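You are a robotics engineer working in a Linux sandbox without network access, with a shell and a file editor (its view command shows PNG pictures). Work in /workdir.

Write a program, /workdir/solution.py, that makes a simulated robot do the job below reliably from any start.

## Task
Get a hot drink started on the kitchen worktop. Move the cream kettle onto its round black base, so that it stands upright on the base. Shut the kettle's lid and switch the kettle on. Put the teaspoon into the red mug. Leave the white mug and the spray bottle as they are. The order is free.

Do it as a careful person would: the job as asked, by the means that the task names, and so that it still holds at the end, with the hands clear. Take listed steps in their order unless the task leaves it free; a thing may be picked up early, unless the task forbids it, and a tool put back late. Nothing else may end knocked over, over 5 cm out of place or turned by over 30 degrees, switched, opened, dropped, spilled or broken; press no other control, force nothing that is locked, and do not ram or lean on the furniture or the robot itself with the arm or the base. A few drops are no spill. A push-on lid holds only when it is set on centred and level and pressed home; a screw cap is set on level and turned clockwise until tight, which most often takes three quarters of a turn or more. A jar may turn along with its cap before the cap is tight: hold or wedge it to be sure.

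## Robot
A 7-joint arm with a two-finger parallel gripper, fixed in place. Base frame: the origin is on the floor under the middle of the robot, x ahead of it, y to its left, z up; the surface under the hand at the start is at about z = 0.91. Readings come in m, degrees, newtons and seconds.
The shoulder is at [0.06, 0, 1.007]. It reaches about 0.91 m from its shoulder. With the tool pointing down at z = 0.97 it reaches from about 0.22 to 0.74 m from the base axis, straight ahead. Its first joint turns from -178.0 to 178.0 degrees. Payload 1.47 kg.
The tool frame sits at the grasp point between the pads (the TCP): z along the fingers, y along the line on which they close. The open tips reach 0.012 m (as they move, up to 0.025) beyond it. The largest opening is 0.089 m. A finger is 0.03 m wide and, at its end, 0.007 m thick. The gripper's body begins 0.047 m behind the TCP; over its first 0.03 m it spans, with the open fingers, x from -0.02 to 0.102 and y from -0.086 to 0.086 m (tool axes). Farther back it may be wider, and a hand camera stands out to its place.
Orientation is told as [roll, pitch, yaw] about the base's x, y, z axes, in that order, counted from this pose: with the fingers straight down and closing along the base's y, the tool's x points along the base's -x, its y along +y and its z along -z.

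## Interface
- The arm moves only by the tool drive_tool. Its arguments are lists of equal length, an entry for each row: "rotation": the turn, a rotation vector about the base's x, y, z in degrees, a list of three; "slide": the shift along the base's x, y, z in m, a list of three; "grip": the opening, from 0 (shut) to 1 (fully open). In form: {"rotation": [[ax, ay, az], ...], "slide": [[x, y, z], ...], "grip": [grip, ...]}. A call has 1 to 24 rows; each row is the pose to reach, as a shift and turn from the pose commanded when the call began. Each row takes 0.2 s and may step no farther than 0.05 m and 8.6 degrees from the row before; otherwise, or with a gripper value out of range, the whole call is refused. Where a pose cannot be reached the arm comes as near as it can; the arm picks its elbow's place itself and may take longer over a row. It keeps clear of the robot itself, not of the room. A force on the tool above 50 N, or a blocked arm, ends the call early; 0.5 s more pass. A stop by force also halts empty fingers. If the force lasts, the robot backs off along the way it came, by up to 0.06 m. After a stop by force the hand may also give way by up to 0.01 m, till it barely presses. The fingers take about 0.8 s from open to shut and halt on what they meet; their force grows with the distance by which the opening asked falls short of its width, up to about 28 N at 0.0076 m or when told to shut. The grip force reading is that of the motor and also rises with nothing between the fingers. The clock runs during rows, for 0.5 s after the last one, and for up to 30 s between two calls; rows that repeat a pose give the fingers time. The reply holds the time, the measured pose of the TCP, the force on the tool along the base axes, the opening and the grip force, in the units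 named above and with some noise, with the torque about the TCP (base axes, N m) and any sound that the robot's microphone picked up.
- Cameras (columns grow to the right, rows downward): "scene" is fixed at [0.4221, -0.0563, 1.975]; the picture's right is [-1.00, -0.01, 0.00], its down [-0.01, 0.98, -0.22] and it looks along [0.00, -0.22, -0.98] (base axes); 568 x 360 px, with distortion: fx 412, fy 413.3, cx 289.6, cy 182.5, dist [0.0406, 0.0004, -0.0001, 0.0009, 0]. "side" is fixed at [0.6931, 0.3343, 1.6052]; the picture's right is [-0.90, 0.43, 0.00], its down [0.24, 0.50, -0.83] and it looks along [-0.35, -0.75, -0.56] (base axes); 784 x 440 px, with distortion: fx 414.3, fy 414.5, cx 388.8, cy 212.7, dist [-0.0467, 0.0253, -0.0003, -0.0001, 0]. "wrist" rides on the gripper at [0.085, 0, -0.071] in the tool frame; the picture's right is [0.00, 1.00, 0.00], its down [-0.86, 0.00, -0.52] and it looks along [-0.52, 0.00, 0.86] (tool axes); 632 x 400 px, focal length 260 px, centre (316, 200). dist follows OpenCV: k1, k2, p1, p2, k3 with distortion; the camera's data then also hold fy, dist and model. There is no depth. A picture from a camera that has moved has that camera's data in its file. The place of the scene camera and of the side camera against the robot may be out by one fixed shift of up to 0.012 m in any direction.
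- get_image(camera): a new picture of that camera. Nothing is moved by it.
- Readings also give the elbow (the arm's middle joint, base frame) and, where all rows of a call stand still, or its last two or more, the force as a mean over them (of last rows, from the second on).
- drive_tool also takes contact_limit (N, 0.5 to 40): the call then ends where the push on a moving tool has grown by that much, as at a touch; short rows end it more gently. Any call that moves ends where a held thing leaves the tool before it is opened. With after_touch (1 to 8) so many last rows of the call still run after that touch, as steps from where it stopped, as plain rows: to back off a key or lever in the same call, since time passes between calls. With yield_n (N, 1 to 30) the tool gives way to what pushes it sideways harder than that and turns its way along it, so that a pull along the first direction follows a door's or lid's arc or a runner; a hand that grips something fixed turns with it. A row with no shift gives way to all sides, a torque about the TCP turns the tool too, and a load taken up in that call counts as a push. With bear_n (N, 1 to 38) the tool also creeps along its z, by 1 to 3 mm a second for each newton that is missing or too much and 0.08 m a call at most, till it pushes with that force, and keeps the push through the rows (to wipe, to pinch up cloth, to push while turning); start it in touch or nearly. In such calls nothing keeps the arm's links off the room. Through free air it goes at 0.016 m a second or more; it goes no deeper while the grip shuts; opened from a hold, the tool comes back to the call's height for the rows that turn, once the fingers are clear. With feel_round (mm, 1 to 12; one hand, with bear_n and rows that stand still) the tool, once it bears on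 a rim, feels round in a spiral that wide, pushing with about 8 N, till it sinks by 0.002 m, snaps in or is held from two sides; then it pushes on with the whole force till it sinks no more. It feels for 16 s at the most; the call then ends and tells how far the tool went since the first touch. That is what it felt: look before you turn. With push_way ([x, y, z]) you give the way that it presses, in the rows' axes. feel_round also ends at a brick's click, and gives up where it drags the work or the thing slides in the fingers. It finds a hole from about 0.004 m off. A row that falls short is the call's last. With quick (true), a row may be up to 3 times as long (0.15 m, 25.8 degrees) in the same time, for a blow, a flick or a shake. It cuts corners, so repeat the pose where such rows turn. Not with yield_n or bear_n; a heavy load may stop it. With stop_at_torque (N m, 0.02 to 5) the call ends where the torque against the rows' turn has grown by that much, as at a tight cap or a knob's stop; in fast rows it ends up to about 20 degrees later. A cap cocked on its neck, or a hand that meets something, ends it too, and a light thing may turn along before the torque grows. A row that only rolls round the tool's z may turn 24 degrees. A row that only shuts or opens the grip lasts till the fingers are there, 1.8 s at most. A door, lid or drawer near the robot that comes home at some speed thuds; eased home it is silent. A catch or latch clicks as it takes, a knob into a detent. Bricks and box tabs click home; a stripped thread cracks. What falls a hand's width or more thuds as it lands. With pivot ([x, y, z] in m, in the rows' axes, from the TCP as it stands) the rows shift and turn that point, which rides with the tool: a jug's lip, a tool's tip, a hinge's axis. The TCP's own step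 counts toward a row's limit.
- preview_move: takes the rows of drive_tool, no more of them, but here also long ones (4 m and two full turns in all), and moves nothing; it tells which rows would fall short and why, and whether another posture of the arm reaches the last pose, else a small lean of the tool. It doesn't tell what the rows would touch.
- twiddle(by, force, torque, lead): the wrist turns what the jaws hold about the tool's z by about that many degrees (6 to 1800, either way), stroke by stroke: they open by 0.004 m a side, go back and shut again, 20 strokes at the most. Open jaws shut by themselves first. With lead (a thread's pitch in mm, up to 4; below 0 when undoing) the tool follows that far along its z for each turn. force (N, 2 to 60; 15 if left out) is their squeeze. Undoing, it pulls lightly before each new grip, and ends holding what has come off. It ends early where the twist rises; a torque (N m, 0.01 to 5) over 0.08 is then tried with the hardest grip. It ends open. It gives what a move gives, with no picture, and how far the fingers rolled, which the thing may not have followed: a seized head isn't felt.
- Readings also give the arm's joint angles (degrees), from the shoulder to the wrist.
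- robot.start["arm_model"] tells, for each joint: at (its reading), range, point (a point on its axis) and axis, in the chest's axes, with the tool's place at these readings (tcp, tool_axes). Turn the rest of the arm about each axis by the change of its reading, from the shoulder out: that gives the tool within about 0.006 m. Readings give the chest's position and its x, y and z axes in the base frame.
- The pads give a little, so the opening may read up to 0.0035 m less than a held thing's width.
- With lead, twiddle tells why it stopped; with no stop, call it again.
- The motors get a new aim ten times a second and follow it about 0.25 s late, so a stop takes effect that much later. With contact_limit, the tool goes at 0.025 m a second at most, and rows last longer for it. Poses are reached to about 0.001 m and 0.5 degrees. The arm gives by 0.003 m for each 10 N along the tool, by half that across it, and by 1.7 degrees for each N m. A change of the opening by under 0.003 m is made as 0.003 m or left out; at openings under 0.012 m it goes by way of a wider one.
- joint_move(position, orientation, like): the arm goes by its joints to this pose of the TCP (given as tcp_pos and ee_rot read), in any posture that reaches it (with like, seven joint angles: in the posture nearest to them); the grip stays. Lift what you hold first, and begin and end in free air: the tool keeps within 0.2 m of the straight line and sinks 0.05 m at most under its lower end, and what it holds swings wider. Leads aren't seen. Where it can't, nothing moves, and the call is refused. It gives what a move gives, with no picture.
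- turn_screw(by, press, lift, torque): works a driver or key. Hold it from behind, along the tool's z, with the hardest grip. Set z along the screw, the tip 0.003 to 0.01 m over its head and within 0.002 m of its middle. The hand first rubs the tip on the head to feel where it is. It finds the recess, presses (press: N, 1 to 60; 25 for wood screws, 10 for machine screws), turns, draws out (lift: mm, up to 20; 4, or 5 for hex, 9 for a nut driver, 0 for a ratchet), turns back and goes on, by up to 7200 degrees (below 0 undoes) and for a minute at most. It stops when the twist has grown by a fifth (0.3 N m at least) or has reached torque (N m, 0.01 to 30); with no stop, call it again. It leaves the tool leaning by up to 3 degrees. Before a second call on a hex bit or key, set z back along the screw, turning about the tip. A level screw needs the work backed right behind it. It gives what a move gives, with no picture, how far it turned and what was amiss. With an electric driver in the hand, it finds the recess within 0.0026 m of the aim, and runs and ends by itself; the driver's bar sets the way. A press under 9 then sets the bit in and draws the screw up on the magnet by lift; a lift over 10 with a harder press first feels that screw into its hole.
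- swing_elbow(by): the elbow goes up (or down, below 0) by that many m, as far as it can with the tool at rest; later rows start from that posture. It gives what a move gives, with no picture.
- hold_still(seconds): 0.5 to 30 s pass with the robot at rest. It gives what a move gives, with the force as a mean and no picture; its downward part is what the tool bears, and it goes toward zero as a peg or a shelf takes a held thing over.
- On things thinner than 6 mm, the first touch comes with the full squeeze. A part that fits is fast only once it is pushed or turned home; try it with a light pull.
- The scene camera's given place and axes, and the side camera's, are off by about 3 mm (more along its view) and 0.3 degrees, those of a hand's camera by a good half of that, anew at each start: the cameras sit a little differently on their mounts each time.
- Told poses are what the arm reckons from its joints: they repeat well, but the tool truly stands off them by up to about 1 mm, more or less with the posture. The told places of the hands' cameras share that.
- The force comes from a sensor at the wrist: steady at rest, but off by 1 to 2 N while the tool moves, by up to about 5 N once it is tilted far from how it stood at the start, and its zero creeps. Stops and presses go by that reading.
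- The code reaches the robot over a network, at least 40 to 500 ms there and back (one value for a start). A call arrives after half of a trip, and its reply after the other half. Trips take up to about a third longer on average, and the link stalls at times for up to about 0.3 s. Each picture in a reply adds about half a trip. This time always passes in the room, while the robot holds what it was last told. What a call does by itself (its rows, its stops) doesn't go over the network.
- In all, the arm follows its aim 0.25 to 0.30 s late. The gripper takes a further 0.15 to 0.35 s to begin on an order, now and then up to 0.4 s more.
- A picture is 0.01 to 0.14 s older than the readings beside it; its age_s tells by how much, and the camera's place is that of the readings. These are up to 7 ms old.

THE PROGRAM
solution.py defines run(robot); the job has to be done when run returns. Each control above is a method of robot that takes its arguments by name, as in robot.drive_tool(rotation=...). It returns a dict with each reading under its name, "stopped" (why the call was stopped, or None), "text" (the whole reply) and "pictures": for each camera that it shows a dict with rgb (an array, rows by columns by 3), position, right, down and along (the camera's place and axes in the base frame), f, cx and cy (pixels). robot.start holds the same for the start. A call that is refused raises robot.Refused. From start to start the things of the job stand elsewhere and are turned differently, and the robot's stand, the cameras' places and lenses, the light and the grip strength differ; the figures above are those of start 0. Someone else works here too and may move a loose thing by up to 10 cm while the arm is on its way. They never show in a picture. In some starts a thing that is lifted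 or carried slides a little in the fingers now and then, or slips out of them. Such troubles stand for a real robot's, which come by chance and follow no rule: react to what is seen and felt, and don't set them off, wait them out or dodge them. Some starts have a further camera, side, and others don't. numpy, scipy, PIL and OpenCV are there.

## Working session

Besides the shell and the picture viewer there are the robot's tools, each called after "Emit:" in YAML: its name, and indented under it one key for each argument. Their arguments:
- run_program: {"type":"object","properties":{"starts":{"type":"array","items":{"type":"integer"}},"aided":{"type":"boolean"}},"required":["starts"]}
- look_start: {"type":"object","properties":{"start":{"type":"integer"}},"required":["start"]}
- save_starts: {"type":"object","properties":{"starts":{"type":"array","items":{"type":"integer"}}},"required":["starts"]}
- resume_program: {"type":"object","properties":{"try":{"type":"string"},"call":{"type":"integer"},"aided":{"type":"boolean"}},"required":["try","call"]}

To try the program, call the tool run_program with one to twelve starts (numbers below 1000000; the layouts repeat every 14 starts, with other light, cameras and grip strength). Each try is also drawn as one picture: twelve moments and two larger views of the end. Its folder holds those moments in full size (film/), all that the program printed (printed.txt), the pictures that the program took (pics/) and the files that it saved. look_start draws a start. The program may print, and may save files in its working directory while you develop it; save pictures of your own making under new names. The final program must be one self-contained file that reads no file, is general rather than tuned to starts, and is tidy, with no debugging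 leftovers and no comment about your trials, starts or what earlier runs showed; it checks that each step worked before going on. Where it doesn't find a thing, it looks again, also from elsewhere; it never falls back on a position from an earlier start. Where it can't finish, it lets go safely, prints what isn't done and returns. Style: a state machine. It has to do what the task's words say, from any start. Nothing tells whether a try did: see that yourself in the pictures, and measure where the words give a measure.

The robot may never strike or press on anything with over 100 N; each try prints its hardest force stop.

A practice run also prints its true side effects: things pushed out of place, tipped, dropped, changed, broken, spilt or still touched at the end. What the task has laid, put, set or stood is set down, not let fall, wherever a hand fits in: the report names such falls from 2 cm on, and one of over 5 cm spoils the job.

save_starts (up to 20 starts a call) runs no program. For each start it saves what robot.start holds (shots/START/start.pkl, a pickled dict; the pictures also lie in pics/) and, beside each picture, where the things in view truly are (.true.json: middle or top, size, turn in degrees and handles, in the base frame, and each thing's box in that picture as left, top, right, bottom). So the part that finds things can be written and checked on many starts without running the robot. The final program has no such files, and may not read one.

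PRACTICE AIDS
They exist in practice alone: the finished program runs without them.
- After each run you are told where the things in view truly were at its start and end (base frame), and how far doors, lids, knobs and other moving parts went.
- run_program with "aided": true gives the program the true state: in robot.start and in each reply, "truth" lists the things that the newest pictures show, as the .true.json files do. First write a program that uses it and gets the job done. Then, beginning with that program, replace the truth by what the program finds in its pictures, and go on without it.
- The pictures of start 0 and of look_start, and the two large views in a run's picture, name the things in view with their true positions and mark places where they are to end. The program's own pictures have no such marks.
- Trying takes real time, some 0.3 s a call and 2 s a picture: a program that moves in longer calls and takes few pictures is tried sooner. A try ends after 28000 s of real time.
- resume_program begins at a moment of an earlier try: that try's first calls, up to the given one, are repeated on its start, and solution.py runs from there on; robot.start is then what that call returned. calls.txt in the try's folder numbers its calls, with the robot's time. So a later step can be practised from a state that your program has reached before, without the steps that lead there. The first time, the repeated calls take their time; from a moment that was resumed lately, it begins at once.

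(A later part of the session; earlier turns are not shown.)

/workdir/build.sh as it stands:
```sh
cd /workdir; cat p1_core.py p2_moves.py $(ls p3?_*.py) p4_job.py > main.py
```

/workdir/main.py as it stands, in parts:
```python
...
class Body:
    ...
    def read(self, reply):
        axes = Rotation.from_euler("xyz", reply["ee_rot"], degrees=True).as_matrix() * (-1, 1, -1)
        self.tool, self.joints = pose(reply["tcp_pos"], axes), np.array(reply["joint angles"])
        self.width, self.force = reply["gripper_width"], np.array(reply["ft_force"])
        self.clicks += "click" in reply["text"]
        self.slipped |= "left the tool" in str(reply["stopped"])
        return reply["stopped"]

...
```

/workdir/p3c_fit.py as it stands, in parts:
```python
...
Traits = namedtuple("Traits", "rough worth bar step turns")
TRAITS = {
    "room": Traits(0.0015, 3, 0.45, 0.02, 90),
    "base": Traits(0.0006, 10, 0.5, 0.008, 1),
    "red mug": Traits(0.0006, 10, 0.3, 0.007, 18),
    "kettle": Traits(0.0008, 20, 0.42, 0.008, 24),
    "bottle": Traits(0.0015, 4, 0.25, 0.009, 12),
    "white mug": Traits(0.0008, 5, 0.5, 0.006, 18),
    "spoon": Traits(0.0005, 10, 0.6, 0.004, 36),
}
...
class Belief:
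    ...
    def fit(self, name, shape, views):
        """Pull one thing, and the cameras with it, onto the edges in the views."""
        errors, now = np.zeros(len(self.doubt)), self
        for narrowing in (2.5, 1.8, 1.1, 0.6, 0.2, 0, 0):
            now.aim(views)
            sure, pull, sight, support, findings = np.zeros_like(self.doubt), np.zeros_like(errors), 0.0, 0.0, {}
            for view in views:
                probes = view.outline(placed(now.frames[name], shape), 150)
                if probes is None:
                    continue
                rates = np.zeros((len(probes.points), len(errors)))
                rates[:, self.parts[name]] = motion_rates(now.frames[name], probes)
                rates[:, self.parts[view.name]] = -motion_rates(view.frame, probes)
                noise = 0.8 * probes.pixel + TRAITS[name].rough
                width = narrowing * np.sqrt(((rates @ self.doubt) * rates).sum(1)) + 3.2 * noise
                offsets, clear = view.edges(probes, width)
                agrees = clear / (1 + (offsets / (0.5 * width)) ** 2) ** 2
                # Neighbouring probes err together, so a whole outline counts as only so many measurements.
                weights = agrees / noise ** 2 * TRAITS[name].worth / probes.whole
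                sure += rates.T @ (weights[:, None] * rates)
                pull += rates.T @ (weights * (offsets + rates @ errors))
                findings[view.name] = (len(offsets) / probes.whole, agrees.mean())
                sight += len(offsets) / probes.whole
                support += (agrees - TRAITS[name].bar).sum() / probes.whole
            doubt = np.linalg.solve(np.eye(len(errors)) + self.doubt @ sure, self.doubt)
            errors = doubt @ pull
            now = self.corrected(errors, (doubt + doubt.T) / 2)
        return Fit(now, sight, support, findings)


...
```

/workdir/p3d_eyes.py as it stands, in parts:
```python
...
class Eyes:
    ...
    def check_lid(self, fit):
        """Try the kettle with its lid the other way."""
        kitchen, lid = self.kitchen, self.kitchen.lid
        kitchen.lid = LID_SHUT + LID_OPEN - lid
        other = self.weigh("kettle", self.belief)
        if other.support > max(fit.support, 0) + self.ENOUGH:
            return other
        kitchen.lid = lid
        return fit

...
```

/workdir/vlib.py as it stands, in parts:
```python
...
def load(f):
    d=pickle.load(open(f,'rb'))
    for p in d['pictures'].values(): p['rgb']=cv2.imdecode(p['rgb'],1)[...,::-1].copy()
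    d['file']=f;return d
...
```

```bash
cd /workdir && cat vlib.py s14.py devtruth.py dev_aided.py; cat s16.py | head -60; ls
```

```text
import pickle,numpy as np,glob,cv2,time
RUNS={int(r.split('start')[1]):r for r in sorted(glob.glob('/workdir/runs/02[0-2]_*'))}
def load(f):
    d=pickle.load(open(f,'rb'))
    for p in d['pictures'].values(): p['rgb']=cv2.imdecode(p['rgb'],1)[...,::-1].copy()
    d['file']=f;return d
def looks(run,label='any'):
    r=RUNS[run] if isinstance(run,int) else run
    for f in sorted(glob.glob(r+'/look*.pkl')):
        if label=='any' or pickle.load(open(f,'rb'))['label']==label: yield load(f)
def sheet(ims,cols,w,out='/workdir/v/a.png',h=None):
    h=h or int(w*400/632);ims=[cv2.resize(np.ascontiguousarray(i),(w,h),interpolation=cv2.INTER_AREA) for i in ims];ims=[i if i.ndim==3 else np.dstack([i]*3) for i in ims];ims+=[0*ims[0]]*(-len(ims)%cols)
    cv2.imwrite(out,np.vstack([np.hstack(ims[k:k+cols]) for k in range(0,len(ims),cols)])[...,::-1])
import main as M, devtruth
from main import *
def room_of(run):
    a,u0,v0=devtruth.KF[run%14];return turned(Z,a)@pose((u0,v0,TOP))
def truth_of(d,run):
    return devtruth.decode(d['truth'],room_of(run))
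def shape_of(n,T): return placed(T[n],kettle_shape(T.get('lid',0),T.get('switch',0)) if n=='kettle' else SHAPES[n])
COL=[(255,0,255),(0,255,0),(255,128,0),(0,128,255),(255,0,0),(255,255,0),(0,255,255)]
def bare(d,n,tints=None):
    v=View(n,d['pictures'][n],[] if tints is None else tints);v.surround([],[]);return v
def draw(v,shapes,gain=1.5,scale=2,crop=False,most=200,gamma=.8,dot=1):
    im=cv2.resize(np.uint8(255*np.clip(v.image/255*gain,0,1)**gamma),None,fx=scale,fy=scale,interpolation=cv2.INTER_CUBIC);P=[]
    for s in shapes:
        o=v.outline(s,most)
        if o is None: continue
        px=(v.project(o.points)[0]+.5)*scale-.5;P.append(px)
        for p,c in zip(px,o.colours): cv2.circle(im,tuple(np.round(p).astype(int).tolist()),dot,COL[c],-1)
    if crop and P:
        P=np.vstack(P);c=(P.min(0)+P.max(0))/2;h=int(np.ptp(P,axis=0).max()*1.25)
        im=cv2.getRectSubPix(im,(h,h),tuple(c.tolist()))
    return im

class FakeRobot:
    def __init__(s,d0,cams=None):
        s.start=dict(d0['extra']['start']);s.start['pictures']={k:v for k,v in d0['pictures'].items() if not cams or k in cams};s.d=d0
    def get_image(s,camera): return {'pictures':{camera:s.d['pictures'][camera]}}
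def rig(run,cams=None):
    ds=list(looks(run));rb=FakeRobot(ds[0],cams);b=Body(rb);k=Kitchen();e=Eyes(b,k)
    def go(d): rb.d=d;b.joints,b.width,b.tool=d['joints'],d['width'],d['tool']
    return ds,e,go
def at_truth(e,d,r,sig=(.0005,.0003,.1,.4)):
    T=truth_of(d,r);e.kitchen.lid=T.get('lid',0);e.kitchen.switch=T.get('switch',0)
    if 'spoon' in T and T['spoonz'][0][1]>.93: del T['spoon']
    T.setdefault('bottle',room_of(r)@standing(.48,.596,-90,0));T.setdefault('white mug',room_of(r)@standing(.2,.52,-50,0)@pose((-.019,0,0)));T['room']=room_of(r)
    for n in TRAITS:
        if n in T: e.belief=e.belief.with_frame(n,T[n],spread(*sig))
        else: e.belief.frames.pop(n,None)
    if d['label']=='base' or T.get('ktilt',0)>0: T.pop('kettle',0)
    return T
# replay logged looks through Eyes
from vlib import *
import sys
def errs(e,T,names=None):
    o=[]
    for n in names or THINGS:
        if n not in e.kitchen.places: o.append('%s:--'%n[:2]);continue
        if n not in T: o.append('%s:?'%n[:2]);continue
        F=e.kitchen.places[n]
        if n=='spoon' and e.kitchen.spoon_in_mug: o.append('sp:in%d%s'%(wrap(yaw_of(F)-yaw_of(T[n])),'' if n in e.confirmed else '~'));continue
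        E=np.linalg.inv(T[n])@F;o.append('%s:%.0f/%s%s'%(n[:2],np.linalg.norm(E[:2,3])*1000,'' if n=='base' else '%.0f'%yaw_of(E),'' if n in e.confirmed else '~'))
    return ' '.join('%-11s'%x for x in o)
def replay(r,cams,show=True):
    ds,e,go=rig(r,cams);k=e.kitchen;nm=0;grip=None;out=[]
    for i,d in enumerate(ds):
        go(d);T=truth_of(d,r);T.setdefault('bottle',room_of(r)@standing(.48,.596,-90,0));T.setdefault('white mug',room_of(r)@standing(.2,.52,-50,0)@pose((-.019,0,0)));t0=time.time()
        if i and d['label'] is None and ds[i-1]['label'] is None and ds[i-2]['label'] is None: continue
        k.switch=T.get('switch',0)
        if i==0: assert e.find_room()
        elif d['label']=='base':
            if grip is None:
                Tt=d['tool'];a=Tt[:3,1]*np.sign(Tt[:3,1]@T['kettle'][:3,0]);pitch=np.degrees(np.arcsin(-Tt[2,2]))
                grip=np.linalg.inv(standing(*(Tt[:3,3]-BAR_X*a)[:2],bearing(a),T['kettle'][2,3]))@Tt
            grip=e.look_past_kettle(grip);k.places['kettle']=d['tool']@np.linalg.inv(grip);e.confirmed.add('kettle')
        else:
            if grip is not None: e.expect('kettle',standing(*k.places['base'][:2,3],yaw_of(k.places['kettle']),TOP+BASE_FLOOR),spread(.005,.001,.5,4));grip=None
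            held=None
            if d['label']=='red mug' and d['width']<.012: held='spoon';e.forget('spoon')
            elif d['label']=='red mug': k.spoon_in_mug=True
            e.look(held)
        E=np.linalg.inv(room_of(r))@k.room
        out.append('%2d %-7s %s lid%+d room %.0f %.1fs'%(r,d['label'],errs(e,T),k.lid-T.get('lid',k.lid),np.linalg.norm(E[:2,3])*1000,time.time()-t0))
    return out
if __name__=='__main__':
    for r in map(int,sys.argv[2:]): print('\n'.join(replay(r,None if sys.argv[1]=='3' else ('scene','wrist'))),flush=True)
# dev only: truth handling, logging
import pickle, numpy as np, cv2, time
import main as M
from main import *
KF={i:(-45,0.28,-0.35) for i in range(14)}
KF.update({0:(-45,.28,-.40),1:(-45,.28,-.30),2:(0,.28,-.35),4:(0,.28,-.35),6:(0,.28,-.40),5:(-45,.33,-.40),9:(-45,.28,-.30),10:(-45,.28,-.40),11:(-90,.28,-.05),12:(-45,.28,-.25),13:(-45,.28,-.30)})
import json,glob
TRUE0={i:[t for f in glob.glob(f'/workdir/shots/{i}/pics/*.true.json') for t in (lambda j:j if isinstance(j,list) else j.get('things',j.get('truth')))(json.load(open(f)))] for i in range(14)}
def true_room(start):
    best=None
    for i in range(14):
        s=pickle.load(open(f'/workdir/shots/{i}/start.pkl','rb'));g=lambda T:np.array([t['centre'] for t in T if t['name']=='teaspoon'][0]);d=np.linalg.norm(g(TRUE0[i])-g(start['truth']))
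        if best is None or d<best[0]: best=(d,i)
    a,u0,v0=KF[best[1]];return turned(Z,a)@pose((u0,v0,TOP)),best
def decode(T,room,old=None):
    """truth list -> dict of frames"""
    out={};white=(old or {}).get('white mug',room@standing(0.2,0.52,-50,0)@pose((-0.019,0,0)))
    for t in T:
        n=t['name']
        if n=='kettle':
            c=np.array(t['centre'])-0.0316*heading(t['yaw']);out['kettle']=standing(c[0],c[1],t['yaw'],t['foot_top_z'][0]);out['ktilt']=t['tilt']
        elif n=='kettle base': out['base']=standing(*t.get('centre',t.get('top'))[:2])
        elif n=='kettle lid': out['lid']=t['now']
        elif n=='kettle switch': out['switch']=t['now']
        elif n=='teaspoon': out['spoon']=standing(*t['centre'][:2],t['yaw']);out['spoonz']=(t['foot_top_z'],t['tilt'])
        elif n=='mug':
            f=standing(*(np.array(t['centre'])-0.019*heading(t['yaw']))[:2],t['yaw'])
            out['white mug' if abs(wrap(t['yaw']-yaw_of(white)))<3 and apart(f,white)<0.12 else 'red mug']=f
        elif n=='spray bottle': out['bottle']=standing(*t['centre'][:2],t['yaw'])@pose((.004,0,0))
    return out
class Tap:
    """wraps the robot: logs calls"""
    def __init__(s,r,verbose=True): s.f=open("log.txt","w",1);s.r=r;s.start=r.start;s.Refused=r.Refused;s.n=0;s.last=r.start;s.truth=r.start.get('truth');s.v=verbose
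    def log(s,*a): print(*a,file=s.f)
    def __getattr__(s,name):
        f=getattr(s.r,name)
        def call(**k):
            s.n+=1
            try: o=f(**k)
            except s.r.Refused as e: print('   #%d %s REFUSED %s'%(s.n,name,e),k.get('like'),s.last['joint angles']);raise
            if 'truth' in o: s.truth=o['truth']
            if name!='get_image':
                if name=='joint_move': print(s.n,*np.round(s.last['joint angles'],1),*np.round(k['like'],1),*o['joint angles'],file=open('jm.txt','a'))
                s.last=o
                if s.v and not (name=='joint_move' and not o['stopped'] and np.abs(np.subtract(o['joint angles'],k['like'])).max()<8):
                    ex=''
                    if s.truth:
                        for t in s.truth:
                            if t['name']=='kettle': ex+=' K%s/%s/%s'%(np.round(np.array(t['centre'])[:2]-0.0316*heading(t['yaw'])[:2],3).tolist(),t['foot_top_z'][0],t['tilt'])
                            if t['name'] in('kettle lid','kettle switch'): ex+=' %s%.0f'%(t['name'][7],t['now'])
                            if t['name']=='teaspoon' and t['tilt']: ex+=' S%s/%s'%(t['foot_top_z'],t['tilt'])
                    s.log('   #%d %s%s t%.0f p%s F%s w%.4f %s %s%s'%(s.n,name[:5],len(k.get('grip',[])) or '',o['time_s'],np.round(o['tcp_pos'],3).tolist(),np.round(o['ft_force']).astype(int).tolist(),o['gripper_width'],o['stopped'] or '',' '.join(l for l in o['text'].split('\n') if 'heard' in l),ex if name=='drive_tool' else (' dq%.1f'%np.abs(np.subtract(o['joint angles'],k['like'])).max() if 'like' in k else '')))
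            return o
        return call
count=[0]
def dump(label,pics,body,truth,extra=None):
    P={}
    for n,p in pics.items():
        p=dict(p);p['rgb']=cv2.imencode('.png',p['rgb'][...,::-1])[1];P[n]=p
    pickle.dump(dict(label=label,pictures=P,joints=body.joints,width=body.width,tool=body.tool,truth=truth,extra=extra),open('look%02d.pkl'%count[0],'wb'));count[0]+=1
class TruthEyes:
    def __init__(s,body,kitchen): s.body,s.k=body,kitchen;s.r=body.robot
    def take(s,T):
        d=decode(T,s.k.room,s.k.places);s.k.lid=d.pop('lid',s.k.lid);s.k.switch=d.pop('switch',s.k.switch);d.pop('ktilt',0);d.pop('spoonz',0)
        if s.k.spoon_in_mug: d.pop('spoon',0)
        for n,f in d.items():
            if n in s.k.places and apart(f,s.k.places[n])>0.01: print('   MOVED',n,round(apart(f,s.k.places[n]),3))
        s.k.places.update(d)
    def find_room(s):
        s.k.room,b=true_room(s.r.start);print('layout',b)
        s.k.places={'bottle':s.k.room@standing(.48,.6,-90,0),'white mug':s.k.room@standing(0.2,0.52,-50,0)@pose((-0.019,0,0))};s.take(s.r.start['truth'])
        dump('start',s.r.start['pictures'],s.body,s.r.start['truth'],dict(room=s.k.room,start={k:v for k,v in s.r.start.items() if k!='pictures'}))
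    def look_past_kettle(s,grip):
        s.look('base',('kettle',s.body.tool@np.linalg.inv(grip)));return grip
    def look(s,focus,held=None):
        pics={};T=[]
        for c in s.r.start['pictures']:
            o=s.r.get_image(camera=c);pics.update(o['pictures']);T+=[t for t in o['truth'] if t not in T]
        s.take(T);dump(focus,pics,s.body,T,dict(held=held))
import sys; sys.path.insert(0,'/workdir')
import main, devtruth
def run(robot):
    main.Eyes=devtruth.TruthEyes
    main.run(devtruth.Tap(robot))
from vlib import *
import sys
cams=pickle.load(open('cams.pkl','rb'));rows=[];rng=np.random.default_rng(int(sys.argv[1]))
for r in range(int(sys.argv[1]),15,2):
    ds,e,go=rig(r)
    for c in e.tints: e.belief=e.belief.with_frame(c,cams[r][c],spread(.001,.001,.05,.05));e.tints[c]=list(cams[r]['tints'][c])
    for i,d in enumerate(ds):
        if i and d['label'] is None and ds[i-1]['label'] is None and ds[i-2]['label'] is None: continue
        go(d);e.take_pictures();T=at_truth(e,d,r,(.0015,.0003,.1,1));V=e.views
        for v in (V if i%4==0 else V[1:2]):
          e.views=[v]
          for n in THINGS:
            if n not in T: continue
            def add(kind,f):
                if f.findings: rows.append((n,kind,v.project(f.belief.frames[n][:3,3]+(.1*Z if n=='kettle' else 0))[1]/v.lens[0,0]*1000,*f.findings[v.name],r,i,v.name))
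            add('true',e.weigh(n,e.belief))
            F=shifted(T[n],heading(rng.uniform(0,360))*rng.uniform(.02,.1));add('moved',e.weigh(n,e.belief.with_frame(n,F,spread(.0015,.0003,.1,1))))
            # rivals with the true thing masked out
            keep=v.blank.copy();v.frame=v.told@e.belief.frames[v.name];v.blank|=cv2.dilate(np.uint8(v.painted(placed(T[n],e.shape(n)))>=0),np.ones((5,5)))>0
            fits=[f for f in e.rivals(n,T[n]) if apart(f.belief.frames[n],T[n])>.02];v.blank=keep
            if fits: add('rival',max(fits,key=lambda f:f.support))
        e.views=V
pickle.dump(rows,open('ag%s.pkl'%sys.argv[1],'wb'))
__pycache__
ag1.pkl
ag2.pkl
arm.py
build.sh
cams.pkl
dev_aided.py
devlib.py
devtruth.py
exp_grip.py
exp_spoon.py
exp_state.py
hand.py
last.sh
main.py
mont.py
o1.txt
o2.txt
p1_core.py
p2_moves.py
p3a_shapes.py
p3b_view.py
p3c_fit.py
p3d_eyes.py
p4_job.py
pics
res.pkl
runs
s1.py
s10.py
s11.py
s12.py
s13.py
s14.py
s15.py
s16.py
s17.py
s2.py
s3.py
s4.py
s5.py
s6.py
s7.py
s8.py
s9.py
shots
solution.py
start0
summ.py
t1.py
t10.py
t11.py
t12.py
t13.py
t14.py
t15.py
t2.py
t3.py
t4.py
t5.py
t6.py
t7.py
t8.py
t9.py
v
vlib.py
why.py
```

```bash
cd /workdir && cat > s17.py <<'E'
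import pickle,numpy as np
R=pickle.load(open('ag1.pkl','rb'))+pickle.load(open('ag2.pkl','rb'))
for n in ['base','red mug','kettle','bottle','white mug','spoon']:
    print(n)
    for lo,hi in [(0,.6),(.6,.9),(.9,1.3),(1.3,1.9),(1.9,2.4),(2.4,9)]:
        o='  %.1f-%.1f'%(lo,hi)
        for kind,ps in (('true',(3,10,50)),('moved',(50,90,97)),('rival',(50,90,97))):
            a=np.array([r[4] for r in R if r[0]==n and r[1]==kind and lo<=r[2]<hi and r[3]>.25])
            o+='  | %s n%3d '%(kind[:2],len(a))+(' '.join('%.2f'%x for x in np.percentile(a,ps)) if len(a) else ' '*14)
        print(o)
E
python3 s17.py
```

```text
base
  0.0-0.6  | tr n  0                 | mo n  1 0.00 0.00 0.00  | ri n  0               
  0.6-0.9  | tr n  6 0.41 0.47 0.64  | mo n  3 0.01 0.02 0.02  | ri n  0               
  0.9-1.3  | tr n 27 0.19 0.43 0.63  | mo n 36 0.02 0.05 0.09  | ri n  0               
  1.3-1.9  | tr n 65 0.53 0.60 0.77  | mo n 45 0.03 0.08 0.11  | ri n  0               
  1.9-2.4  | tr n 43 0.65 0.74 0.83  | mo n 49 0.02 0.10 0.14  | ri n  0               
  2.4-9.0  | tr n 65 0.53 0.69 0.83  | mo n 59 0.05 0.14 0.22  | ri n  0               
red mug
  0.0-0.6  | tr n  1 0.42 0.42 0.42  | mo n  2 0.03 0.05 0.06  | ri n  0               
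  0.6-0.9  | tr n  2 0.75 0.75 0.76  | mo n  4 0.01 0.05 0.06  | ri n  0               
  0.9-1.3  | tr n 15 0.46 0.51 0.55  | mo n 18 0.02 0.05 0.08  | ri n  1 0.04 0.04 0.04
  1.3-1.9  | tr n 21 0.51 0.58 0.69  | mo n 21 0.04 0.08 0.12  | ri n  1 0.03 0.03 0.03
  1.9-2.4  | tr n 55 0.39 0.50 0.65  | mo n 50 0.04 0.08 0.11  | ri n  0               
  2.4-9.0  | tr n 86 0.38 0.47 0.65  | mo n 82 0.04 0.12 0.23  | ri n  0               
kettle
  0.0-0.6  | tr n  5 0.61 0.62 0.66  | mo n  5 0.03 0.14 0.16  | ri n  0               
  0.6-0.9  | tr n 38 0.44 0.47 0.53  | mo n 37 0.04 0.08 0.09  | ri n  1 0.19 0.19 0.19
  0.9-1.3  | tr n 35 0.47 0.51 0.62  | mo n 26 0.04 0.09 0.15  | ri n  9 0.06 0.09 0.10
  1.3-1.9  | tr n 18 0.42 0.55 0.63  | mo n 23 0.03 0.06 0.09  | ri n  3 0.08 0.09 0.09
  1.9-2.4  | tr n 74 0.41 0.49 0.64  | mo n 76 0.04 0.10 0.15  | ri n 17 0.02 0.09 0.13
  2.4-9.0  | tr n 44 0.46 0.51 0.63  | mo n 44 0.05 0.11 0.13  | ri n  4 0.03 0.07 0.08
bottle
  0.0-0.6  | tr n  0                 | mo n  1 0.00 0.00 0.00  | ri n  0               
  0.6-0.9  | tr n  2 0.49 0.50 0.56  | mo n  0                 | ri n  0               
  0.9-1.3  | tr n 11 0.29 0.30 0.39  | mo n 10 0.03 0.22 0.25  | ri n  0               
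  1.3-1.9  | tr n 19 0.19 0.20 0.32  | mo n 19 0.02 0.09 0.10  | ri n  0               
  1.9-2.4  | tr n 29 0.32 0.37 0.53  | mo n 32 0.04 0.11 0.14  | ri n  0               
  2.4-9.0  | tr n123 0.17 0.21 0.45  | mo n118 0.04 0.09 0.13  | ri n  0               
white mug
  0.0-0.6  | tr n  1 0.81 0.81 0.81  | mo n  0                 | ri n  0               
  0.6-0.9  | tr n  9 0.28 0.39 0.58  | mo n  6 0.05 0.14 0.17  | ri n  3 0.11 0.23 0.25
  0.9-1.3  | tr n 11 0.29 0.38 0.62  | mo n 11 0.12 0.27 0.28  | ri n  7 0.12 0.20 0.22
  1.3-1.9  | tr n 19 0.39 0.42 0.65  | mo n 20 0.03 0.13 0.15  | ri n 15 0.08 0.18 0.25
  1.9-2.4  | tr n 72 0.57 0.60 0.74  | mo n 76 0.07 0.14 0.18  | ri n 69 0.10 0.22 0.30
  2.4-9.0  | tr n 81 0.59 0.65 0.72  | mo n 73 0.07 0.21 0.28  | ri n 52 0.11 0.21 0.23
spoon
  0.0-0.6  | tr n  0                 | mo n  0                 | ri n  2 0.31 0.41 0.43
  0.6-0.9  | tr n 15 0.50 0.52 0.58  | mo n 13 0.04 0.12 0.18  | ri n 12 0.34 0.39 0.44
  0.9-1.3  | tr n  3 0.70 0.71 0.74  | mo n  5 0.00 0.19 0.27  | ri n  7 0.36 0.59 0.61
  1.3-1.9  | tr n 21 0.70 0.72 0.79  | mo n 21 0.01 0.14 0.26  | ri n 20 0.45 0.61 0.61
  1.9-2.4  | tr n 61 0.65 0.68 0.83  | mo n 63 0.00 0.12 0.19  | ri n 57 0.37 0.65 0.74
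  2.4-9.0  | tr n 51 0.59 0.62 0.87  | mo n 52 0.01 0.23 0.44  | ri n 46 0.39 0.67 0.73
```

```bash
cd /workdir && python3 - <<'E'
import re
s=open('p3c_fit.py').read()
s=s.replace('"base": Traits(0.0006, 10, 0.5,','"base": Traits(0.0006, 10, 0.36,').replace('"kettle": Traits(0.0008, 20, 0.42,','"kettle": Traits(0.0008, 20, 0.33,').replace('"bottle": Traits(0.0015, 4, 0.25,','"bottle": Traits(0.0015, 4, 0.19,').replace('"white mug": Traits(0.0008, 5, 0.5,','"white mug": Traits(0.0008, 5, 0.45,').replace('"spoon": Traits(0.0005, 10, 0.6,','"spoon": Traits(0.0005, 10, 0.62,')
s=s.replace("support += (agrees - TRAITS[name].bar).sum() / probes.whole","support += (agrees - TRAITS[name].bar * np.interp(probes.pixel, (0.0007, 0.0018), (0.7, 1))).sum() / probes.whole")
open('p3c_fit.py','w').write(s)
s=open('p3d_eyes.py').read()
s=s.replace("if other.support > max(fit.support, 0) + self.ENOUGH:","if other.support > max(fit.support, 0) + self.ENOUGH / 2:")
open('p3d_eyes.py','w').write(s)
E
sh build.sh; export OMP_NUM_THREADS=1; (python3 s14.py 2 1 2 3 4 5 6 7 > o1.txt 2>&1 &  python3 s14.py 2 8 9 10 11 12 13 14 > o2.txt 2>&1; wait); cat o1.txt o2.txt
```

```text
 1 start   ba:5/       re:1/1      ke:4/-0     bo:4/-12    wh:3/-4     sp:1/-0     lid+0 room 10 10.3s
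 1 None    ba:4/       re:0/1      ke:2/0      bo:3/-8     wh:2/-3     sp:1/-0     lid+0 room 8 1.2s
 1 None    ba:3/       re:1/1      ke:2/0      bo:3/-8     wh:1/-3     sp:3/-0     lid+0 room 6 1.3s
 1 kettle  ba:3/       re:1/1      ke:2/0      bo:3/-7     wh:1/-3     sp:2/-0     lid+0 room 6 1.0s
 1 kettle  ba:3/       re:1/1      ke:1/0      bo:3/-7     wh:1/-3     sp:3/-0     lid-1 room 6 1.0s
 1 kettle  ba:3/       re:1/1      ke:0/0      bo:2/-6     wh:1/-3     sp:3/-1     lid-1 room 7 1.1s
 1 kettle  ba:2/       re:1/1      ke:0/0      bo:2/-6     wh:1/-3     sp:3/-1     lid+1 room 7 1.1s
 1 base    ba:2/       re:1/1      ke:3/-2     bo:2/-6     wh:1/-3     sp:3/-1     lid+1 room 7 0.8s
 1 base    ba:2/       re:1/1      ke:2/-1     bo:2/-6     wh:1/-3     sp:3/-1     lid+1 room 7 0.9s
 1 kettle  ba:2/       re:1/1      ke:1/0      bo:2/-5     wh:1/-3     sp:3/-1     lid+1 room 6 1.2s
 1 spoon   ba:?        re:1/1      ke:1/0      bo:2/-5     wh:1/-3~    sp:3/-1     lid+1 room 6 1.1s
 1 red mug ba:3/~      re:1/1      ke:1/0      bo:2/-5     wh:1/-3~    sp:--       lid+1 room 7 0.8s
 1 red mug ba:3/       re:1/1      ke:1/0      bo:2/-5     wh:1/-3     sp:--       lid+1 room 7 0.9s
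 1 kettle  ba:3/       re:1/1      ke:1/0      bo:3/-5     wh:1/-3     sp:in-1     lid+1 room 7 0.9s
 1 kettle  ba:2/       re:0/1      ke:1/0      bo:2/-4     wh:1/-3     sp:in-1~    lid+1 room 7 1.0s
 2 start   ba:3/       re:3/2      ke:2/0      bo:7/-0     wh:1/52     sp:3/-0     lid+0 room 3 10.4s
 2 None    ba:3/       re:3/2      ke:0/0      bo:6/-0     wh:0/52~    sp:3/0~     lid+0 room 1 0.7s
 2 None    ba:3/       re:2/1      ke:1/0      bo:5/-1     wh:1/3      sp:3/0      lid+0 room 2 1.2s
 2 kettle  ba:3/       re:2/1      ke:1/0      bo:5/-1~    wh:1/3      sp:3/0~     lid+0 room 2 0.7s
 2 kettle  ba:3/       re:2/1~     ke:1/0      bo:5/-1~    wh:1/3      sp:2/-0~    lid-1 room 2 0.7s
 2 kettle  ba:3/       re:2/1      ke:0/-0     bo:5/-1     wh:1/3      sp:2/-0     lid-1 room 2 0.9s
 2 kettle  ba:1/       re:2/1~     ke:0/-0     bo:4/-1~    wh:1/3~     sp:2/-0~    lid+1 room 2 0.8s
 2 base    ba:1/       re:3/1      ke:2/2      bo:4/-1~    wh:1/3~     sp:2/0      lid+1 room 2 0.6s
 2 base    ba:1/~      re:2/1      ke:0/1      bo:4/-1     wh:1/2      sp:2/-0     lid+1 room 2 0.8s
 2 kettle  ba:0/       re:3/1      ke:2/-0     bo:4/-1     wh:1/2      sp:2/-0     lid+1 room 2 1.0s
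 2 spoon   ba:?        re:3/1      ke:2/-0     bo:4/-1     wh:1/2      sp:1/-0     lid+1 room 2 0.9s
 2 red mug ba:?        re:3/1      ke:3/-0     bo:3/-2     wh:1/2      sp:--       lid+1 room 2 0.7s
 2 red mug ba:?        re:3/1      ke:3/-0     bo:3/-2     wh:1/2~     sp:in175    lid+1 room 2 0.9s
 2 kettle  ba:1/       re:3/1      ke:2/-0     bo:3/-1     wh:1/1      sp:in-1     lid+1 room 2 0.8s
 2 kettle  ba:1/       re:3/1~     ke:2/-0     bo:3/-1     wh:1/1~     sp:in-2     lid+1 room 2 0.7s
 3 start   ba:5/       re:7/-1     ke:5/1      bo:3/-105   wh:7/133    sp:11/-1    lid+0 room 7 11.6s
 3 None    ba:5/       re:7/-0     ke:5/1      bo:1/-75    wh:7/134    sp:11/-1    lid+0 room 6 1.1s
 3 None    ba:4/       re:4/-1     ke:2/1      bo:0/-13    wh:3/135    sp:3/-0     lid+0 room 3 1.2s
 3 kettle  ba:4/       re:4/-1     ke:1/1      bo:1/-12    wh:3/135    sp:2/0      lid+0 room 3 1.2s
 3 kettle  ba:4/       re:3/-1     ke:1/1      bo:1/-12    wh:2/135    sp:2/0      lid+79 room 3 1.2s
 3 kettle  ba:4/       re:3/-1     ke:1/1      bo:1/-12    wh:2/135    sp:2/0      lid-1 room 3 1.0s
 3 kettle  ba:4/       re:3/-1     ke:1/1      bo:1/-12    wh:2/135    sp:2/0      lid+1 room 3 1.1s
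 3 base    ba:4/       re:3/-1     ke:3/-3     bo:1/-12    wh:2/135    sp:2/0      lid+1 room 3 0.9s
 3 base    ba:4/       re:4/-1     ke:1/-2     bo:1/-11    wh:2/135    sp:2/0      lid+1 room 2 0.9s
 3 kettle  ba:3/       re:4/-1     ke:2/0      bo:1/-11    wh:2/135    sp:2/0      lid+1 room 2 1.2s
 3 spoon   ba:?        re:2/-1     ke:1/0      bo:1/-11    wh:2/135    sp:2/0      lid+1 room 2 0.9s
 3 red mug ba:?        re:3/-1     ke:1/0      bo:1/-10    wh:3/12     sp:--       lid+1 room 2 0.7s
 3 red mug ba:?        re:2/-0     ke:1/0      bo:0/-9     wh:3/11     sp:--       lid+1 room 2 0.8s
 3 kettle  ba:2/       re:2/-0     ke:1/-0     bo:0/-9     wh:3/10     sp:in-160   lid+1 room 2 0.8s
 3 kettle  ba:2/       re:2/-1     ke:1/0      bo:1/-9     wh:2/115    sp:in-158   lid+1 room 1 0.9s
 4 start   ba:2/       re:3/3      ke:1/-0     bo:2/1      wh:2/50     sp:1/0      lid+0 room 0 10.9s
 4 None    ba:1/       re:3/3      ke:1/-0     bo:2/1~     wh:3/50     sp:1/0      lid+0 room 1 1.0s
 4 None    ba:1/       re:3/3      ke:1/-0     bo:2/-0     wh:3/4      sp:2/0      lid+0 room 1 1.2s
 4 kettle  ba:2/       re:3/3      ke:0/-0     bo:2/-0~    wh:3/3      sp:2/0      lid+0 room 1 1.0s
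 4 kettle  ba:1/       re:3/3      ke:0/-0     bo:2/-0~    wh:3/3      sp:2/0      lid-1 room 1 1.0s
 4 kettle  ba:1/       re:3/2      ke:0/-0     bo:1/-0~    wh:3/3      sp:2/0      lid-1 room 1 1.0s
 4 kettle  ba:1/~      re:3/2      ke:0/-0     bo:1/-1     wh:3/2      sp:2/0      lid+1 room 1 1.0s
 4 base    ba:1/       re:3/2      ke:3/2      bo:1/-2     wh:3/2      sp:2/0      lid+1 room 1 0.8s
 4 base    ba:0/       re:4/2      ke:1/1      bo:1/-2~    wh:3/2      sp:2/0      lid+1 room 1 0.8s
 4 kettle  ba:0/       re:3/2      ke:1/1      bo:1/-2~    wh:3/1      sp:1/0      lid+1 room 1 1.3s
 4 spoon   ba:0/       re:3/2      ke:1/1      bo:1/-2~    wh:3/1      sp:1/0      lid+1 room 1 1.0s
 4 red mug ba:?        re:3/2~     ke:1/1      bo:1/-2     wh:2/1      sp:--       lid+1 room 1 0.8s
 4 red mug ba:?        re:1/1      ke:1/1      bo:1/-2     wh:2/1      sp:--       lid+1 room 1 0.9s
 4 kettle  ba:0/       re:1/1      ke:0/0      bo:1/-2~    wh:2/0      sp:--       lid+1 room 1 0.8s
 4 kettle  ba:0/       re:1/1      ke:0/1      bo:1/-2~    wh:2/0      sp:--       lid+1 room 1 0.8s
 5 start   ba:6/       re:3/-2     ke:2/1      bo:64/16    wh:5/8      sp:2/0      lid+0 room 11 11.2s
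 5 None    ba:1/       re:4/-2     ke:3/1      bo:3/-12    wh:5/6      sp:3/1      lid+0 room 6 1.1s
 5 None    ba:2/       re:3/-2     ke:3/1      bo:4/-11    wh:3/5      sp:1/0      lid+0 room 3 1.2s
 5 kettle  ba:2/       re:3/-1     ke:3/1      bo:4/-11~   wh:4/4      sp:1/0      lid+0 room 2 1.0s
 5 kettle  ba:2/       re:3/-1     ke:3/1      bo:5/-11~   wh:4/4~     sp:1/1      lid-1 room 2 1.0s
 5 kettle  ba:2/       re:3/-1     ke:3/1      bo:5/-11~   wh:4/4~     sp:1/1      lid-1 room 1 1.0s
 5 kettle  ba:2/       re:2/-1     ke:3/1      bo:5/-11~   wh:4/4      sp:1/1      lid+1 room 2 1.1s
 5 base    ba:2/       re:2/-1     ke:1/-2     bo:5/-11~   wh:4/4      sp:1/1      lid+1 room 2 0.8s
 5 base    ba:1/       re:2/-1     ke:3/-0     bo:6/-11~   wh:3/4      sp:1/1      lid+1 room 2 0.8s
 5 kettle  ba:2/       re:2/-1     ke:4/0      bo:5/-11~   wh:3/4      sp:1/1      lid+1 room 2 1.0s
 5 spoon   ba:?        re:2/-0     ke:4/0      bo:5/-11~   wh:4/4      sp:2/0      lid+1 room 2 1.0s
 5 None    ba:?        re:2/-0     ke:4/0      bo:5/-11~   wh:3/3      sp:2/0      lid+1 room 2 1.1s
 5 None    ba:?        re:1/0      ke:4/1      bo:6/-10    wh:3/3      sp:2/0      lid+1 room 2 1.2s
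 5 spoon   ba:?        re:2/-0     ke:4/1      bo:5/-10~   wh:3/3      sp:2/0      lid+1 room 2 1.2s
 5 red mug ba:?        re:2/-0~    ke:4/1      bo:5/-10~   wh:3/3      sp:--       lid+1 room 2 0.7s
 5 red mug ba:?        re:2/0      ke:4/1      bo:6/-10    wh:3/3      sp:--       lid+1 room 2 0.9s
 5 kettle  ba:3/       re:1/-0     ke:3/1      bo:6/-10~   wh:3/3      sp:--       lid+1 room 2 0.7s
 5 kettle  ba:4/       re:1/-0     ke:3/0      bo:5/-10~   wh:3/3      sp:--       lid+1 room 2 0.8s
 6 start   ba:4/       re:3/-1     ke:5/-1     bo:6/-1     wh:5/48     sp:3/1      lid+0 room 5 11.4s
 6 None    ba:1/       re:1/-1     ke:2/-1     bo:3/-2     wh:3/49     sp:3/0      lid+0 room 2 1.0s
 6 None    ba:1/       re:2/-1     ke:2/-1     bo:2/-2     wh:2/4      sp:2/0      lid+0 room 2 1.2s
 6 kettle  ba:1/       re:2/-1     ke:1/-1     bo:2/-3     wh:2/4~     sp:2/0      lid+0 room 2 0.9s
 6 kettle  ba:1/       re:2/-1     ke:1/-1~    bo:2/-3     wh:2/4      sp:2/-0     lid+79 room 2 0.9s
 6 kettle  ba:1/       re:2/-1     ke:1/-1     bo:2/-3     wh:2/4      sp:2/0      lid-1 room 2 0.9s
 6 kettle  ba:1/       re:2/-1     ke:1/-1     bo:2/-3     wh:2/3      sp:1/0      lid+1 room 1 1.3s
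 6 base    ba:1/       re:1/-1     ke:3/2      bo:1/-3     wh:2/2      sp:1/0      lid+1 room 1 1.0s
 6 base    ba:1/       re:2/-1     ke:2/1      bo:1/-3     wh:2/2      sp:1/0      lid+1 room 1 0.9s
 6 kettle  ba:1/       re:2/-1     ke:0/0      bo:1/-3     wh:2/2      sp:1/0      lid+1 room 1 1.1s
 6 spoon   ba:1/~      re:2/-1     ke:1/0      bo:1/-3     wh:1/2      sp:1/0      lid+1 room 1 1.1s
 6 red mug ba:?        re:2/-1     ke:1/1      bo:1/-3     wh:2/2      sp:--       lid+1 room 1 0.8s
 6 red mug ba:2/       re:2/-1     ke:1/1      bo:1/-3     wh:1/2      sp:in-15    lid+1 room 1 0.9s
 6 kettle  ba:2/       re:2/-1     ke:1/1      bo:1/-3     wh:1/2~     sp:in-2     lid+1 room 1 0.8s
 6 kettle  ba:2/       re:2/-1     ke:1/1      bo:1/-3     wh:1/2      sp:in-1~    lid+1 room 1 0.9s
 7 start   ba:3/       re:7/-2     ke:2/1      bo:3/-10    wh:4/115    sp:4/1      lid+0 room 7 11.6s
 7 None    ba:4/       re:6/-1     ke:2/1      bo:3/-9     wh:5/115    sp:4/1      lid+0 room 6 1.2s
 7 None    ba:3/       re:4/-1     ke:1/1      bo:3/-8     wh:2/114    sp:1/0      lid+0 room 3 1.2s
 7 kettle  ba:3/       re:4/-1     ke:0/1      bo:2/-7     wh:1/-2     sp:1/0      lid+0 room 3 1.1s
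 7 kettle  ba:3/       re:4/-1     ke:0/1      bo:2/-7     wh:2/-2     sp:1/0      lid-1 room 3 1.2s
 7 kettle  ba:3/       re:4/-1~    ke:1/0      bo:2/-7     wh:2/-2     sp:1/0~     lid-1 room 3 0.9s
 7 kettle  ba:3/       re:4/-0     ke:1/0      bo:2/-6     wh:2/-2     sp:2/1      lid+1 room 2 1.1s
 7 base    ba:3/       re:4/-0     ke:5/-1     bo:2/-6     wh:2/-1     sp:2/1      lid+1 room 2 0.8s
 7 base    ba:2/       re:4/-0     ke:4/-1     bo:2/-6     wh:2/-1     sp:2/1      lid+1 room 2 0.8s
 7 kettle  ba:2/       re:4/-0     ke:1/1      bo:2/-6     wh:2/-1     sp:2/1      lid+1 room 2 1.0s
 7 spoon   ba:2/       re:3/-0     ke:1/1      bo:1/-6     wh:2/-1     sp:0/1      lid+1 room 2 1.0s
 7 red mug ba:2/       re:4/-0~    ke:1/1      bo:1/-6     wh:2/-1~    sp:--       lid+1 room 1 0.7s
 7 red mug ba:?        re:4/0      ke:1/0      bo:1/-5     wh:2/-1~    sp:in2      lid+1 room 1 0.9s
 7 kettle  ba:2/       re:4/0      ke:0/0      bo:2/-5     wh:2/-1     sp:in2      lid+1 room 1 0.9s
 7 kettle  ba:2/       re:4/0      ke:1/0      bo:2/-5     wh:2/-1     sp:in2      lid+1 room 1 0.9s
 8 start   ba:3/       re:3/1      ke:2/0      bo:--       wh:1/96     sp:2/1      lid+0 room 8 9.3s
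 8 None    ba:4/       re:2/-0     ke:1/1      bo:7/-12    wh:1/96     sp:1/1      lid+0 room 6 1.6s
 8 None    ba:3/       re:2/-0     ke:1/1      bo:6/-11    wh:1/96     sp:2/0      lid+0 room 4 1.1s
 8 kettle  ba:3/~      re:2/-0     ke:1/1      bo:3/-15    wh:1/-2     sp:2/0      lid+0 room 4 0.9s
 8 kettle  ba:3/       re:1/-0     ke:0/0      bo:3/-15    wh:1/-1     sp:2/0      lid-1 room 3 0.9s
 8 kettle  ba:3/       re:1/-0~    ke:1/0      bo:4/-15~   wh:1/-1~    sp:2/0      lid-1 room 3 0.9s
 8 kettle  ba:3/       re:1/-0     ke:1/0      bo:4/-16~   wh:1/-1     sp:2/0      lid+1 room 2 0.9s
 8 base    ba:2/       re:2/-0     ke:2/-2     bo:4/-16~   wh:1/-1     sp:2/0      lid+1 room 2 0.7s
 8 base    ba:2/       re:1/-0     ke:1/-1     bo:4/-16~   wh:1/-1     sp:2/0      lid+1 room 2 0.7s
 8 kettle  ba:2/       re:1/-1     ke:1/0      bo:4/-15~   wh:1/-1     sp:2/0      lid+1 room 2 0.8s
 8 spoon   ba:?        re:2/-0     ke:1/0      bo:4/-16~   wh:1/-0     sp:0/0      lid+1 room 2 1.0s
 8 red mug ba:?        re:2/-0~    ke:1/0      bo:2/-14    wh:2/-0~    sp:--       lid+1 room 2 0.7s
 8 red mug ba:?        re:2/-1     ke:1/1      bo:2/-14    wh:1/-0     sp:in0      lid+1 room 2 0.9s
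 8 kettle  ba:1/       re:2/-1     ke:1/0      bo:3/-14~   wh:1/-0     sp:in0      lid+1 room 1 0.7s
 8 kettle  ba:1/       re:2/-1     ke:1/0      bo:2/-14~   wh:2/0      sp:in0      lid+1 room 2 0.8s
 9 start   ba:4/       re:4/3      ke:3/0      bo:--       wh:4/-2     sp:3/-0     lid+0 room 4 9.5s
 9 None    ba:2/       re:2/1      ke:2/0      bo:7/-75    wh:2/-2     sp:1/-0     lid+0 room 2 1.6s
 9 None    ba:2/       re:2/1      ke:2/0      bo:5/-15    wh:2/-2     sp:1/-0     lid+0 room 1 1.1s
 9 kettle  ba:1/       re:2/1      ke:3/1      bo:5/-15~   wh:2/-2     sp:1/-0     lid+0 room 1 0.8s
 9 kettle  ba:1/       re:2/1      ke:2/0      bo:5/-14~   wh:2/-2     sp:1/-0     lid-1 room 1 0.8s
 9 kettle  ba:1/       re:2/1~     ke:2/0      bo:5/-15~   wh:2/-2~    sp:1/-0     lid-1 room 1 0.9s
 9 kettle  ba:1/       re:2/0      ke:1/0      bo:5/-15~   wh:2/-2     sp:1/-0     lid+1 room 1 0.9s
 9 base    ba:1/       re:2/0      ke:3/-3     bo:5/-15~   wh:2/-2     sp:1/-0     lid+1 room 1 0.6s
 9 base    ba:1/       re:2/-0     ke:3/-1     bo:5/-15~   wh:2/-2     sp:1/-0     lid+1 room 1 0.6s
 9 kettle  ba:1/       re:2/-0     ke:2/-0     bo:5/-15~   wh:2/-2     sp:1/-0     lid+1 room 1 0.8s
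 9 spoon   ba:?        re:2/-0     ke:2/0      bo:5/-15~   wh:2/-2     sp:1/-0     lid+1 room 1 1.0s
 9 red mug ba:?        re:2/-0~    ke:2/0      bo:4/-15~   wh:2/-2     sp:--       lid+1 room 1 0.7s
 9 red mug ba:?        re:2/0      ke:2/0      bo:5/-14    wh:2/-2~    sp:in4      lid+1 room 1 0.9s
 9 kettle  ba:2/       re:2/-0     ke:2/0      bo:5/-14~   wh:2/-2     sp:in4      lid+1 room 1 0.7s
 9 kettle  ba:2/       re:2/-0     ke:2/0      bo:5/-14~   wh:2/-2     sp:in5      lid+1 room 1 0.8s
10 start   ba:3/       re:7/6      ke:2/1      bo:5/-135   wh:2/-2     sp:2/-0     lid+0 room 3 11.8s
10 None    ba:3/       re:5/3      ke:2/0      bo:6/-75    wh:3/-3     sp:1/-0     lid+0 room 3 1.2s
10 None    ba:2/       re:4/3      ke:1/0      bo:3/-14    wh:2/-3     sp:1/-0     lid+0 room 1 1.1s
10 kettle  ba:2/       re:5/2~     ke:1/0      bo:2/-14~   wh:3/-3     sp:1/-0     lid+0 room 1 0.9s
10 kettle  ba:2/       re:5/2      ke:1/-0     bo:2/-13~   wh:2/-2     sp:1/0      lid-1 room 1 0.9s
10 kettle  ba:3/       re:5/2~     ke:2/-1     bo:2/-13~   wh:3/-2     sp:2/0      lid-1 room 1 1.0s
10 kettle  ba:1/       re:5/2      ke:1/-1     bo:1/-13~   wh:3/-2     sp:2/0      lid+1 room 0 1.0s
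10 base    ba:1/       re:6/1      ke:1/-2     bo:1/-13~   wh:3/-2     sp:2/0      lid+1 room 0 0.8s
10 base    ba:1/       re:6/1      ke:1/-2     bo:1/-13~   wh:3/-2     sp:2/0      lid+1 room 0 0.8s
10 kettle  ba:1/       re:6/1~     ke:1/-1     bo:1/-13~   wh:3/-2     sp:2/0~     lid+1 room 0 0.8s
10 spoon   ba:1/~      re:5/1      ke:0/-0     bo:1/-12~   wh:3/-2     sp:1/0      lid+1 room 0 1.1s
10 red mug ba:?        re:4/1~     ke:0/-0     bo:1/-11    wh:2/-2     sp:--       lid+1 room 1 0.7s
10 red mug ba:?        re:2/1      ke:0/0      bo:1/-11~   wh:2/-2     sp:in0      lid+1 room 1 0.9s
10 kettle  ba:1/       re:2/1~     ke:0/-0     bo:1/-11~   wh:2/-2     sp:in0~     lid+1 room 1 0.8s
10 kettle  ba:2/       re:2/1~     ke:0/-0     bo:1/-11~   wh:2/-2~    sp:in0~     lid+1 room 1 0.8s
11 start   ba:1/       re:3/1      ke:2/1      bo:5/-2     wh:2/-2     sp:4/0      lid+0 room 10 10.4s
11 None    ba:2/       re:1/1      ke:1/1      bo:2/-2     wh:1/-1     sp:1/0      lid+0 room 6 1.2s
11 None    ba:2/       re:1/1      ke:1/1      bo:2/-2     wh:1/-1     sp:1/-0     lid+0 room 4 1.2s
11 kettle  ba:2/       re:1/1      ke:0/1      bo:2/-2     wh:1/-1     sp:1/-0     lid+0 room 4 0.9s
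11 kettle  ba:2/       re:1/1      ke:1/1      bo:2/-2     wh:1/-1     sp:1/-0     lid-1 room 4 1.0s
11 kettle  ba:1/       re:1/0      ke:1/1      bo:2/-2     wh:1/-1     sp:1/-0     lid-1 room 3 1.0s
11 kettle  ba:2/       re:1/0      ke:2/1      bo:2/-3     wh:1/-1     sp:2/-0     lid+1 room 3 1.0s
11 base    ba:2/       re:1/0      ke:9/-4     bo:2/-3     wh:1/-1     sp:2/-0     lid+1 room 3 0.7s
11 base    ba:1/       re:1/0      ke:29/11    bo:2/-3     wh:1/-1     sp:2/-0     lid+1 room 2 0.8s
11 kettle  ba:1/       re:1/0      ke:10/5~    bo:2/-2     wh:1/-1     sp:2/-0     lid+1 room 2 0.9s
11 spoon   ba:?        re:1/0      ke:10/5     bo:2/-2     wh:1/-1~    sp:1/-0     lid+1 room 1 1.0s
11 red mug ba:?        re:1/0      ke:10/5     bo:2/-3     wh:1/-1     sp:--       lid+1 room 1 0.6s
11 None    ba:?        re:0/-1     ke:7/4      bo:2/-3     wh:1/-1     sp:4/-1     lid+1 room 1 5.8s
11 None    ba:?        re:1/-0     ke:7/4      bo:2/-3     wh:1/-1     sp:2/-1     lid+1 room 1 1.1s
11 kettle  ba:1/       re:1/-0     ke:6/2      bo:2/-3     wh:1/-1     sp:2/-1     lid+1 room 1 0.9s
11 None    ba:?        re:0/-0     ke:5/2      bo:2/-3     wh:1/-1     sp:2/-1     lid+1 room 1 1.2s
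11 None    ba:2/       re:1/0      ke:4/2      bo:2/-2     wh:1/-1     sp:2/-1     lid+1 room 1 1.1s
11 kettle  ba:2/       re:0/0      ke:4/2      bo:2/-2     wh:1/-1     sp:2/-1     lid+1 room 1 1.0s
11 base    ba:2/       re:0/0      ke:11/-3    bo:2/-2     wh:1/-1     sp:2/-1     lid+1 room 1 0.8s
11 base    ba:2/~      re:0/0      ke:13/-1    bo:2/-3     wh:1/-1     sp:2/-1     lid+1 room 1 0.8s
11 kettle  ba:2/       re:0/0      ke:0/-1     bo:2/-3     wh:1/-1     sp:2/-1     lid+1 room 1 1.0s
11 None    ba:?        re:0/0      ke:1/-0     bo:2/-3     wh:1/-1     sp:2/-1     lid+1 room 1 1.9s
11 None    ba:?        re:1/0      ke:1/-0     bo:2/-2     wh:1/-1     sp:2/-1     lid+1 room 1 1.3s
11 kettle  ba:1/       re:1/0      ke:1/-0     bo:2/-2     wh:2/-1     sp:2/-1     lid+1 room 1 1.2s
11 kettle  ba:1/       re:0/1      ke:1/-0     bo:2/-2     wh:1/-1     sp:2/-1     lid+1 room 1 1.2s
12 start   ba:1/       re:1/-27    ke:1/1      bo:5/-11    wh:3/-2     sp:--       lid+0 room 4 12.2s
12 None    ba:3/       re:1/-3     ke:1/1      bo:3/-8     wh:3/-2     sp:2/2      lid+0 room 4 5.5s
12 None    ba:4/       re:1/-2     ke:1/1      bo:3/-8     wh:2/-2     sp:1/1      lid+0 room 3 1.2s
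12 kettle  ba:4/       re:1/-2     ke:1/1      bo:3/-7     wh:2/-2     sp:1/1      lid+0 room 3 1.0s
12 kettle  ba:4/~      re:1/-2     ke:1/1      bo:3/-7     wh:3/-2     sp:1/1      lid-1 room 3 1.0s
12 kettle  ba:4/~      re:1/-2     ke:1/1      bo:3/-6     wh:3/-2     sp:1/1      lid-1 room 3 1.0s
12 kettle  ba:2/       re:1/-2     ke:1/1      bo:3/-6     wh:3/-1     sp:1/1      lid+1 room 2 1.0s
12 base    ba:2/       re:1/-2     ke:4/-2     bo:3/-6     wh:3/-1     sp:1/1      lid+1 room 2 0.8s
12 base    ba:2/       re:1/-1     ke:2/-3     bo:3/-5     wh:2/-1     sp:1/1      lid+1 room 2 0.8s
12 kettle  ba:2/       re:1/-2     ke:1/0      bo:3/-5     wh:2/-1     sp:1/1      lid+1 room 2 1.1s
12 spoon   ba:?        re:1/-2~    ke:1/0      bo:3/-5     wh:2/-1     sp:0/0      lid+1 room 2 1.0s
12 red mug ba:?        re:1/-1     ke:1/0      bo:3/-5     wh:2/-1     sp:--       lid+1 room 2 0.7s
12 red mug ba:?        re:0/-1     ke:1/0      bo:3/-5     wh:2/-1     sp:in0      lid+1 room 1 0.9s
12 kettle  ba:2/       re:0/-1     ke:1/-0     bo:3/-5     wh:2/-1     sp:in1      lid+1 room 1 0.9s
12 kettle  ba:1/       re:0/-1     ke:1/-0     bo:3/-5     wh:2/-0     sp:in2      lid+1 room 1 0.9s
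13 start   ba:5/       re:5/0      ke:2/0      bo:--       wh:4/-1     sp:3/-0     lid+0 room 5 11.9s
13 None    ba:2/       re:3/-0     ke:1/-0     bo:5/-11    wh:1/-1     sp:2/-0     lid+0 room 2 1.6s
13 None    ba:1/       re:2/0      ke:1/-0     bo:4/-11    wh:0/-1     sp:2/-0     lid+0 room 0 1.3s
13 kettle  ba:1/       re:2/0      ke:1/-0     bo:5/-11~   wh:0/-1~    sp:2/-0     lid+0 room 1 0.9s
13 kettle  ba:1/       re:2/0      ke:2/-0     bo:5/-11~   wh:0/-1~    sp:2/-0     lid-1 room 0 0.9s
13 kettle  ba:1/       re:2/0      ke:1/-0     bo:3/-9~    wh:0/-1     sp:2/-0     lid-1 room 0 1.0s
13 kettle  ba:1/       re:3/0      ke:2/-0     bo:3/-9~    wh:0/-1~    sp:2/-0     lid+1 room 0 1.0s
13 base    ba:1/       re:3/0      ke:2/-1     bo:3/-9~    wh:0/-1~    sp:2/-0     lid+1 room 0 0.7s
13 base    ba:1/       re:3/0      ke:3/-2     bo:4/-9~    wh:0/-1     sp:2/-0     lid+1 room 0 0.8s
13 kettle  ba:1/       re:3/-0     ke:2/1      bo:3/-9~    wh:0/-1     sp:2/-0     lid+1 room 0 1.0s
13 spoon   ba:?        re:3/0      ke:2/1      bo:4/-9~    wh:0/-0     sp:1/-0     lid+1 room 0 1.1s
13 red mug ba:?        re:3/0      ke:2/1      bo:3/-9~    wh:1/-0     sp:--       lid+1 room 0 0.6s
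13 red mug ba:?        re:2/0      ke:2/1      bo:3/-9~    wh:1/-85    sp:--       lid+1 room 0 0.8s
13 kettle  ba:2/       re:2/0      ke:2/1      bo:3/-9~    wh:2/-0     sp:in115    lid+1 room 0 1.0s
13 kettle  ba:2/       re:3/0      ke:2/0      bo:3/-9~    wh:1/-0     sp:in111    lid+1 room 0 0.8s
Traceback (most recent call last):
  File "/workdir/s14.py", line 35, in <module>
    for r in map(int,sys.argv[2:]): print('\n'.join(replay(r,None if sys.argv[1]=='3' else ('scene','wrist'))),flush=True)
                                                    ~~~~~~^^^^^^^^^^^^^^^^^^^^^^^^^^^^^^^^^^^^^^^^^^^^^^^^^^^
  File "/workdir/s14.py", line 19, in replay
    if i==0: assert e.find_room()
                    ~~~~~~~~~~~^^
AssertionError
```

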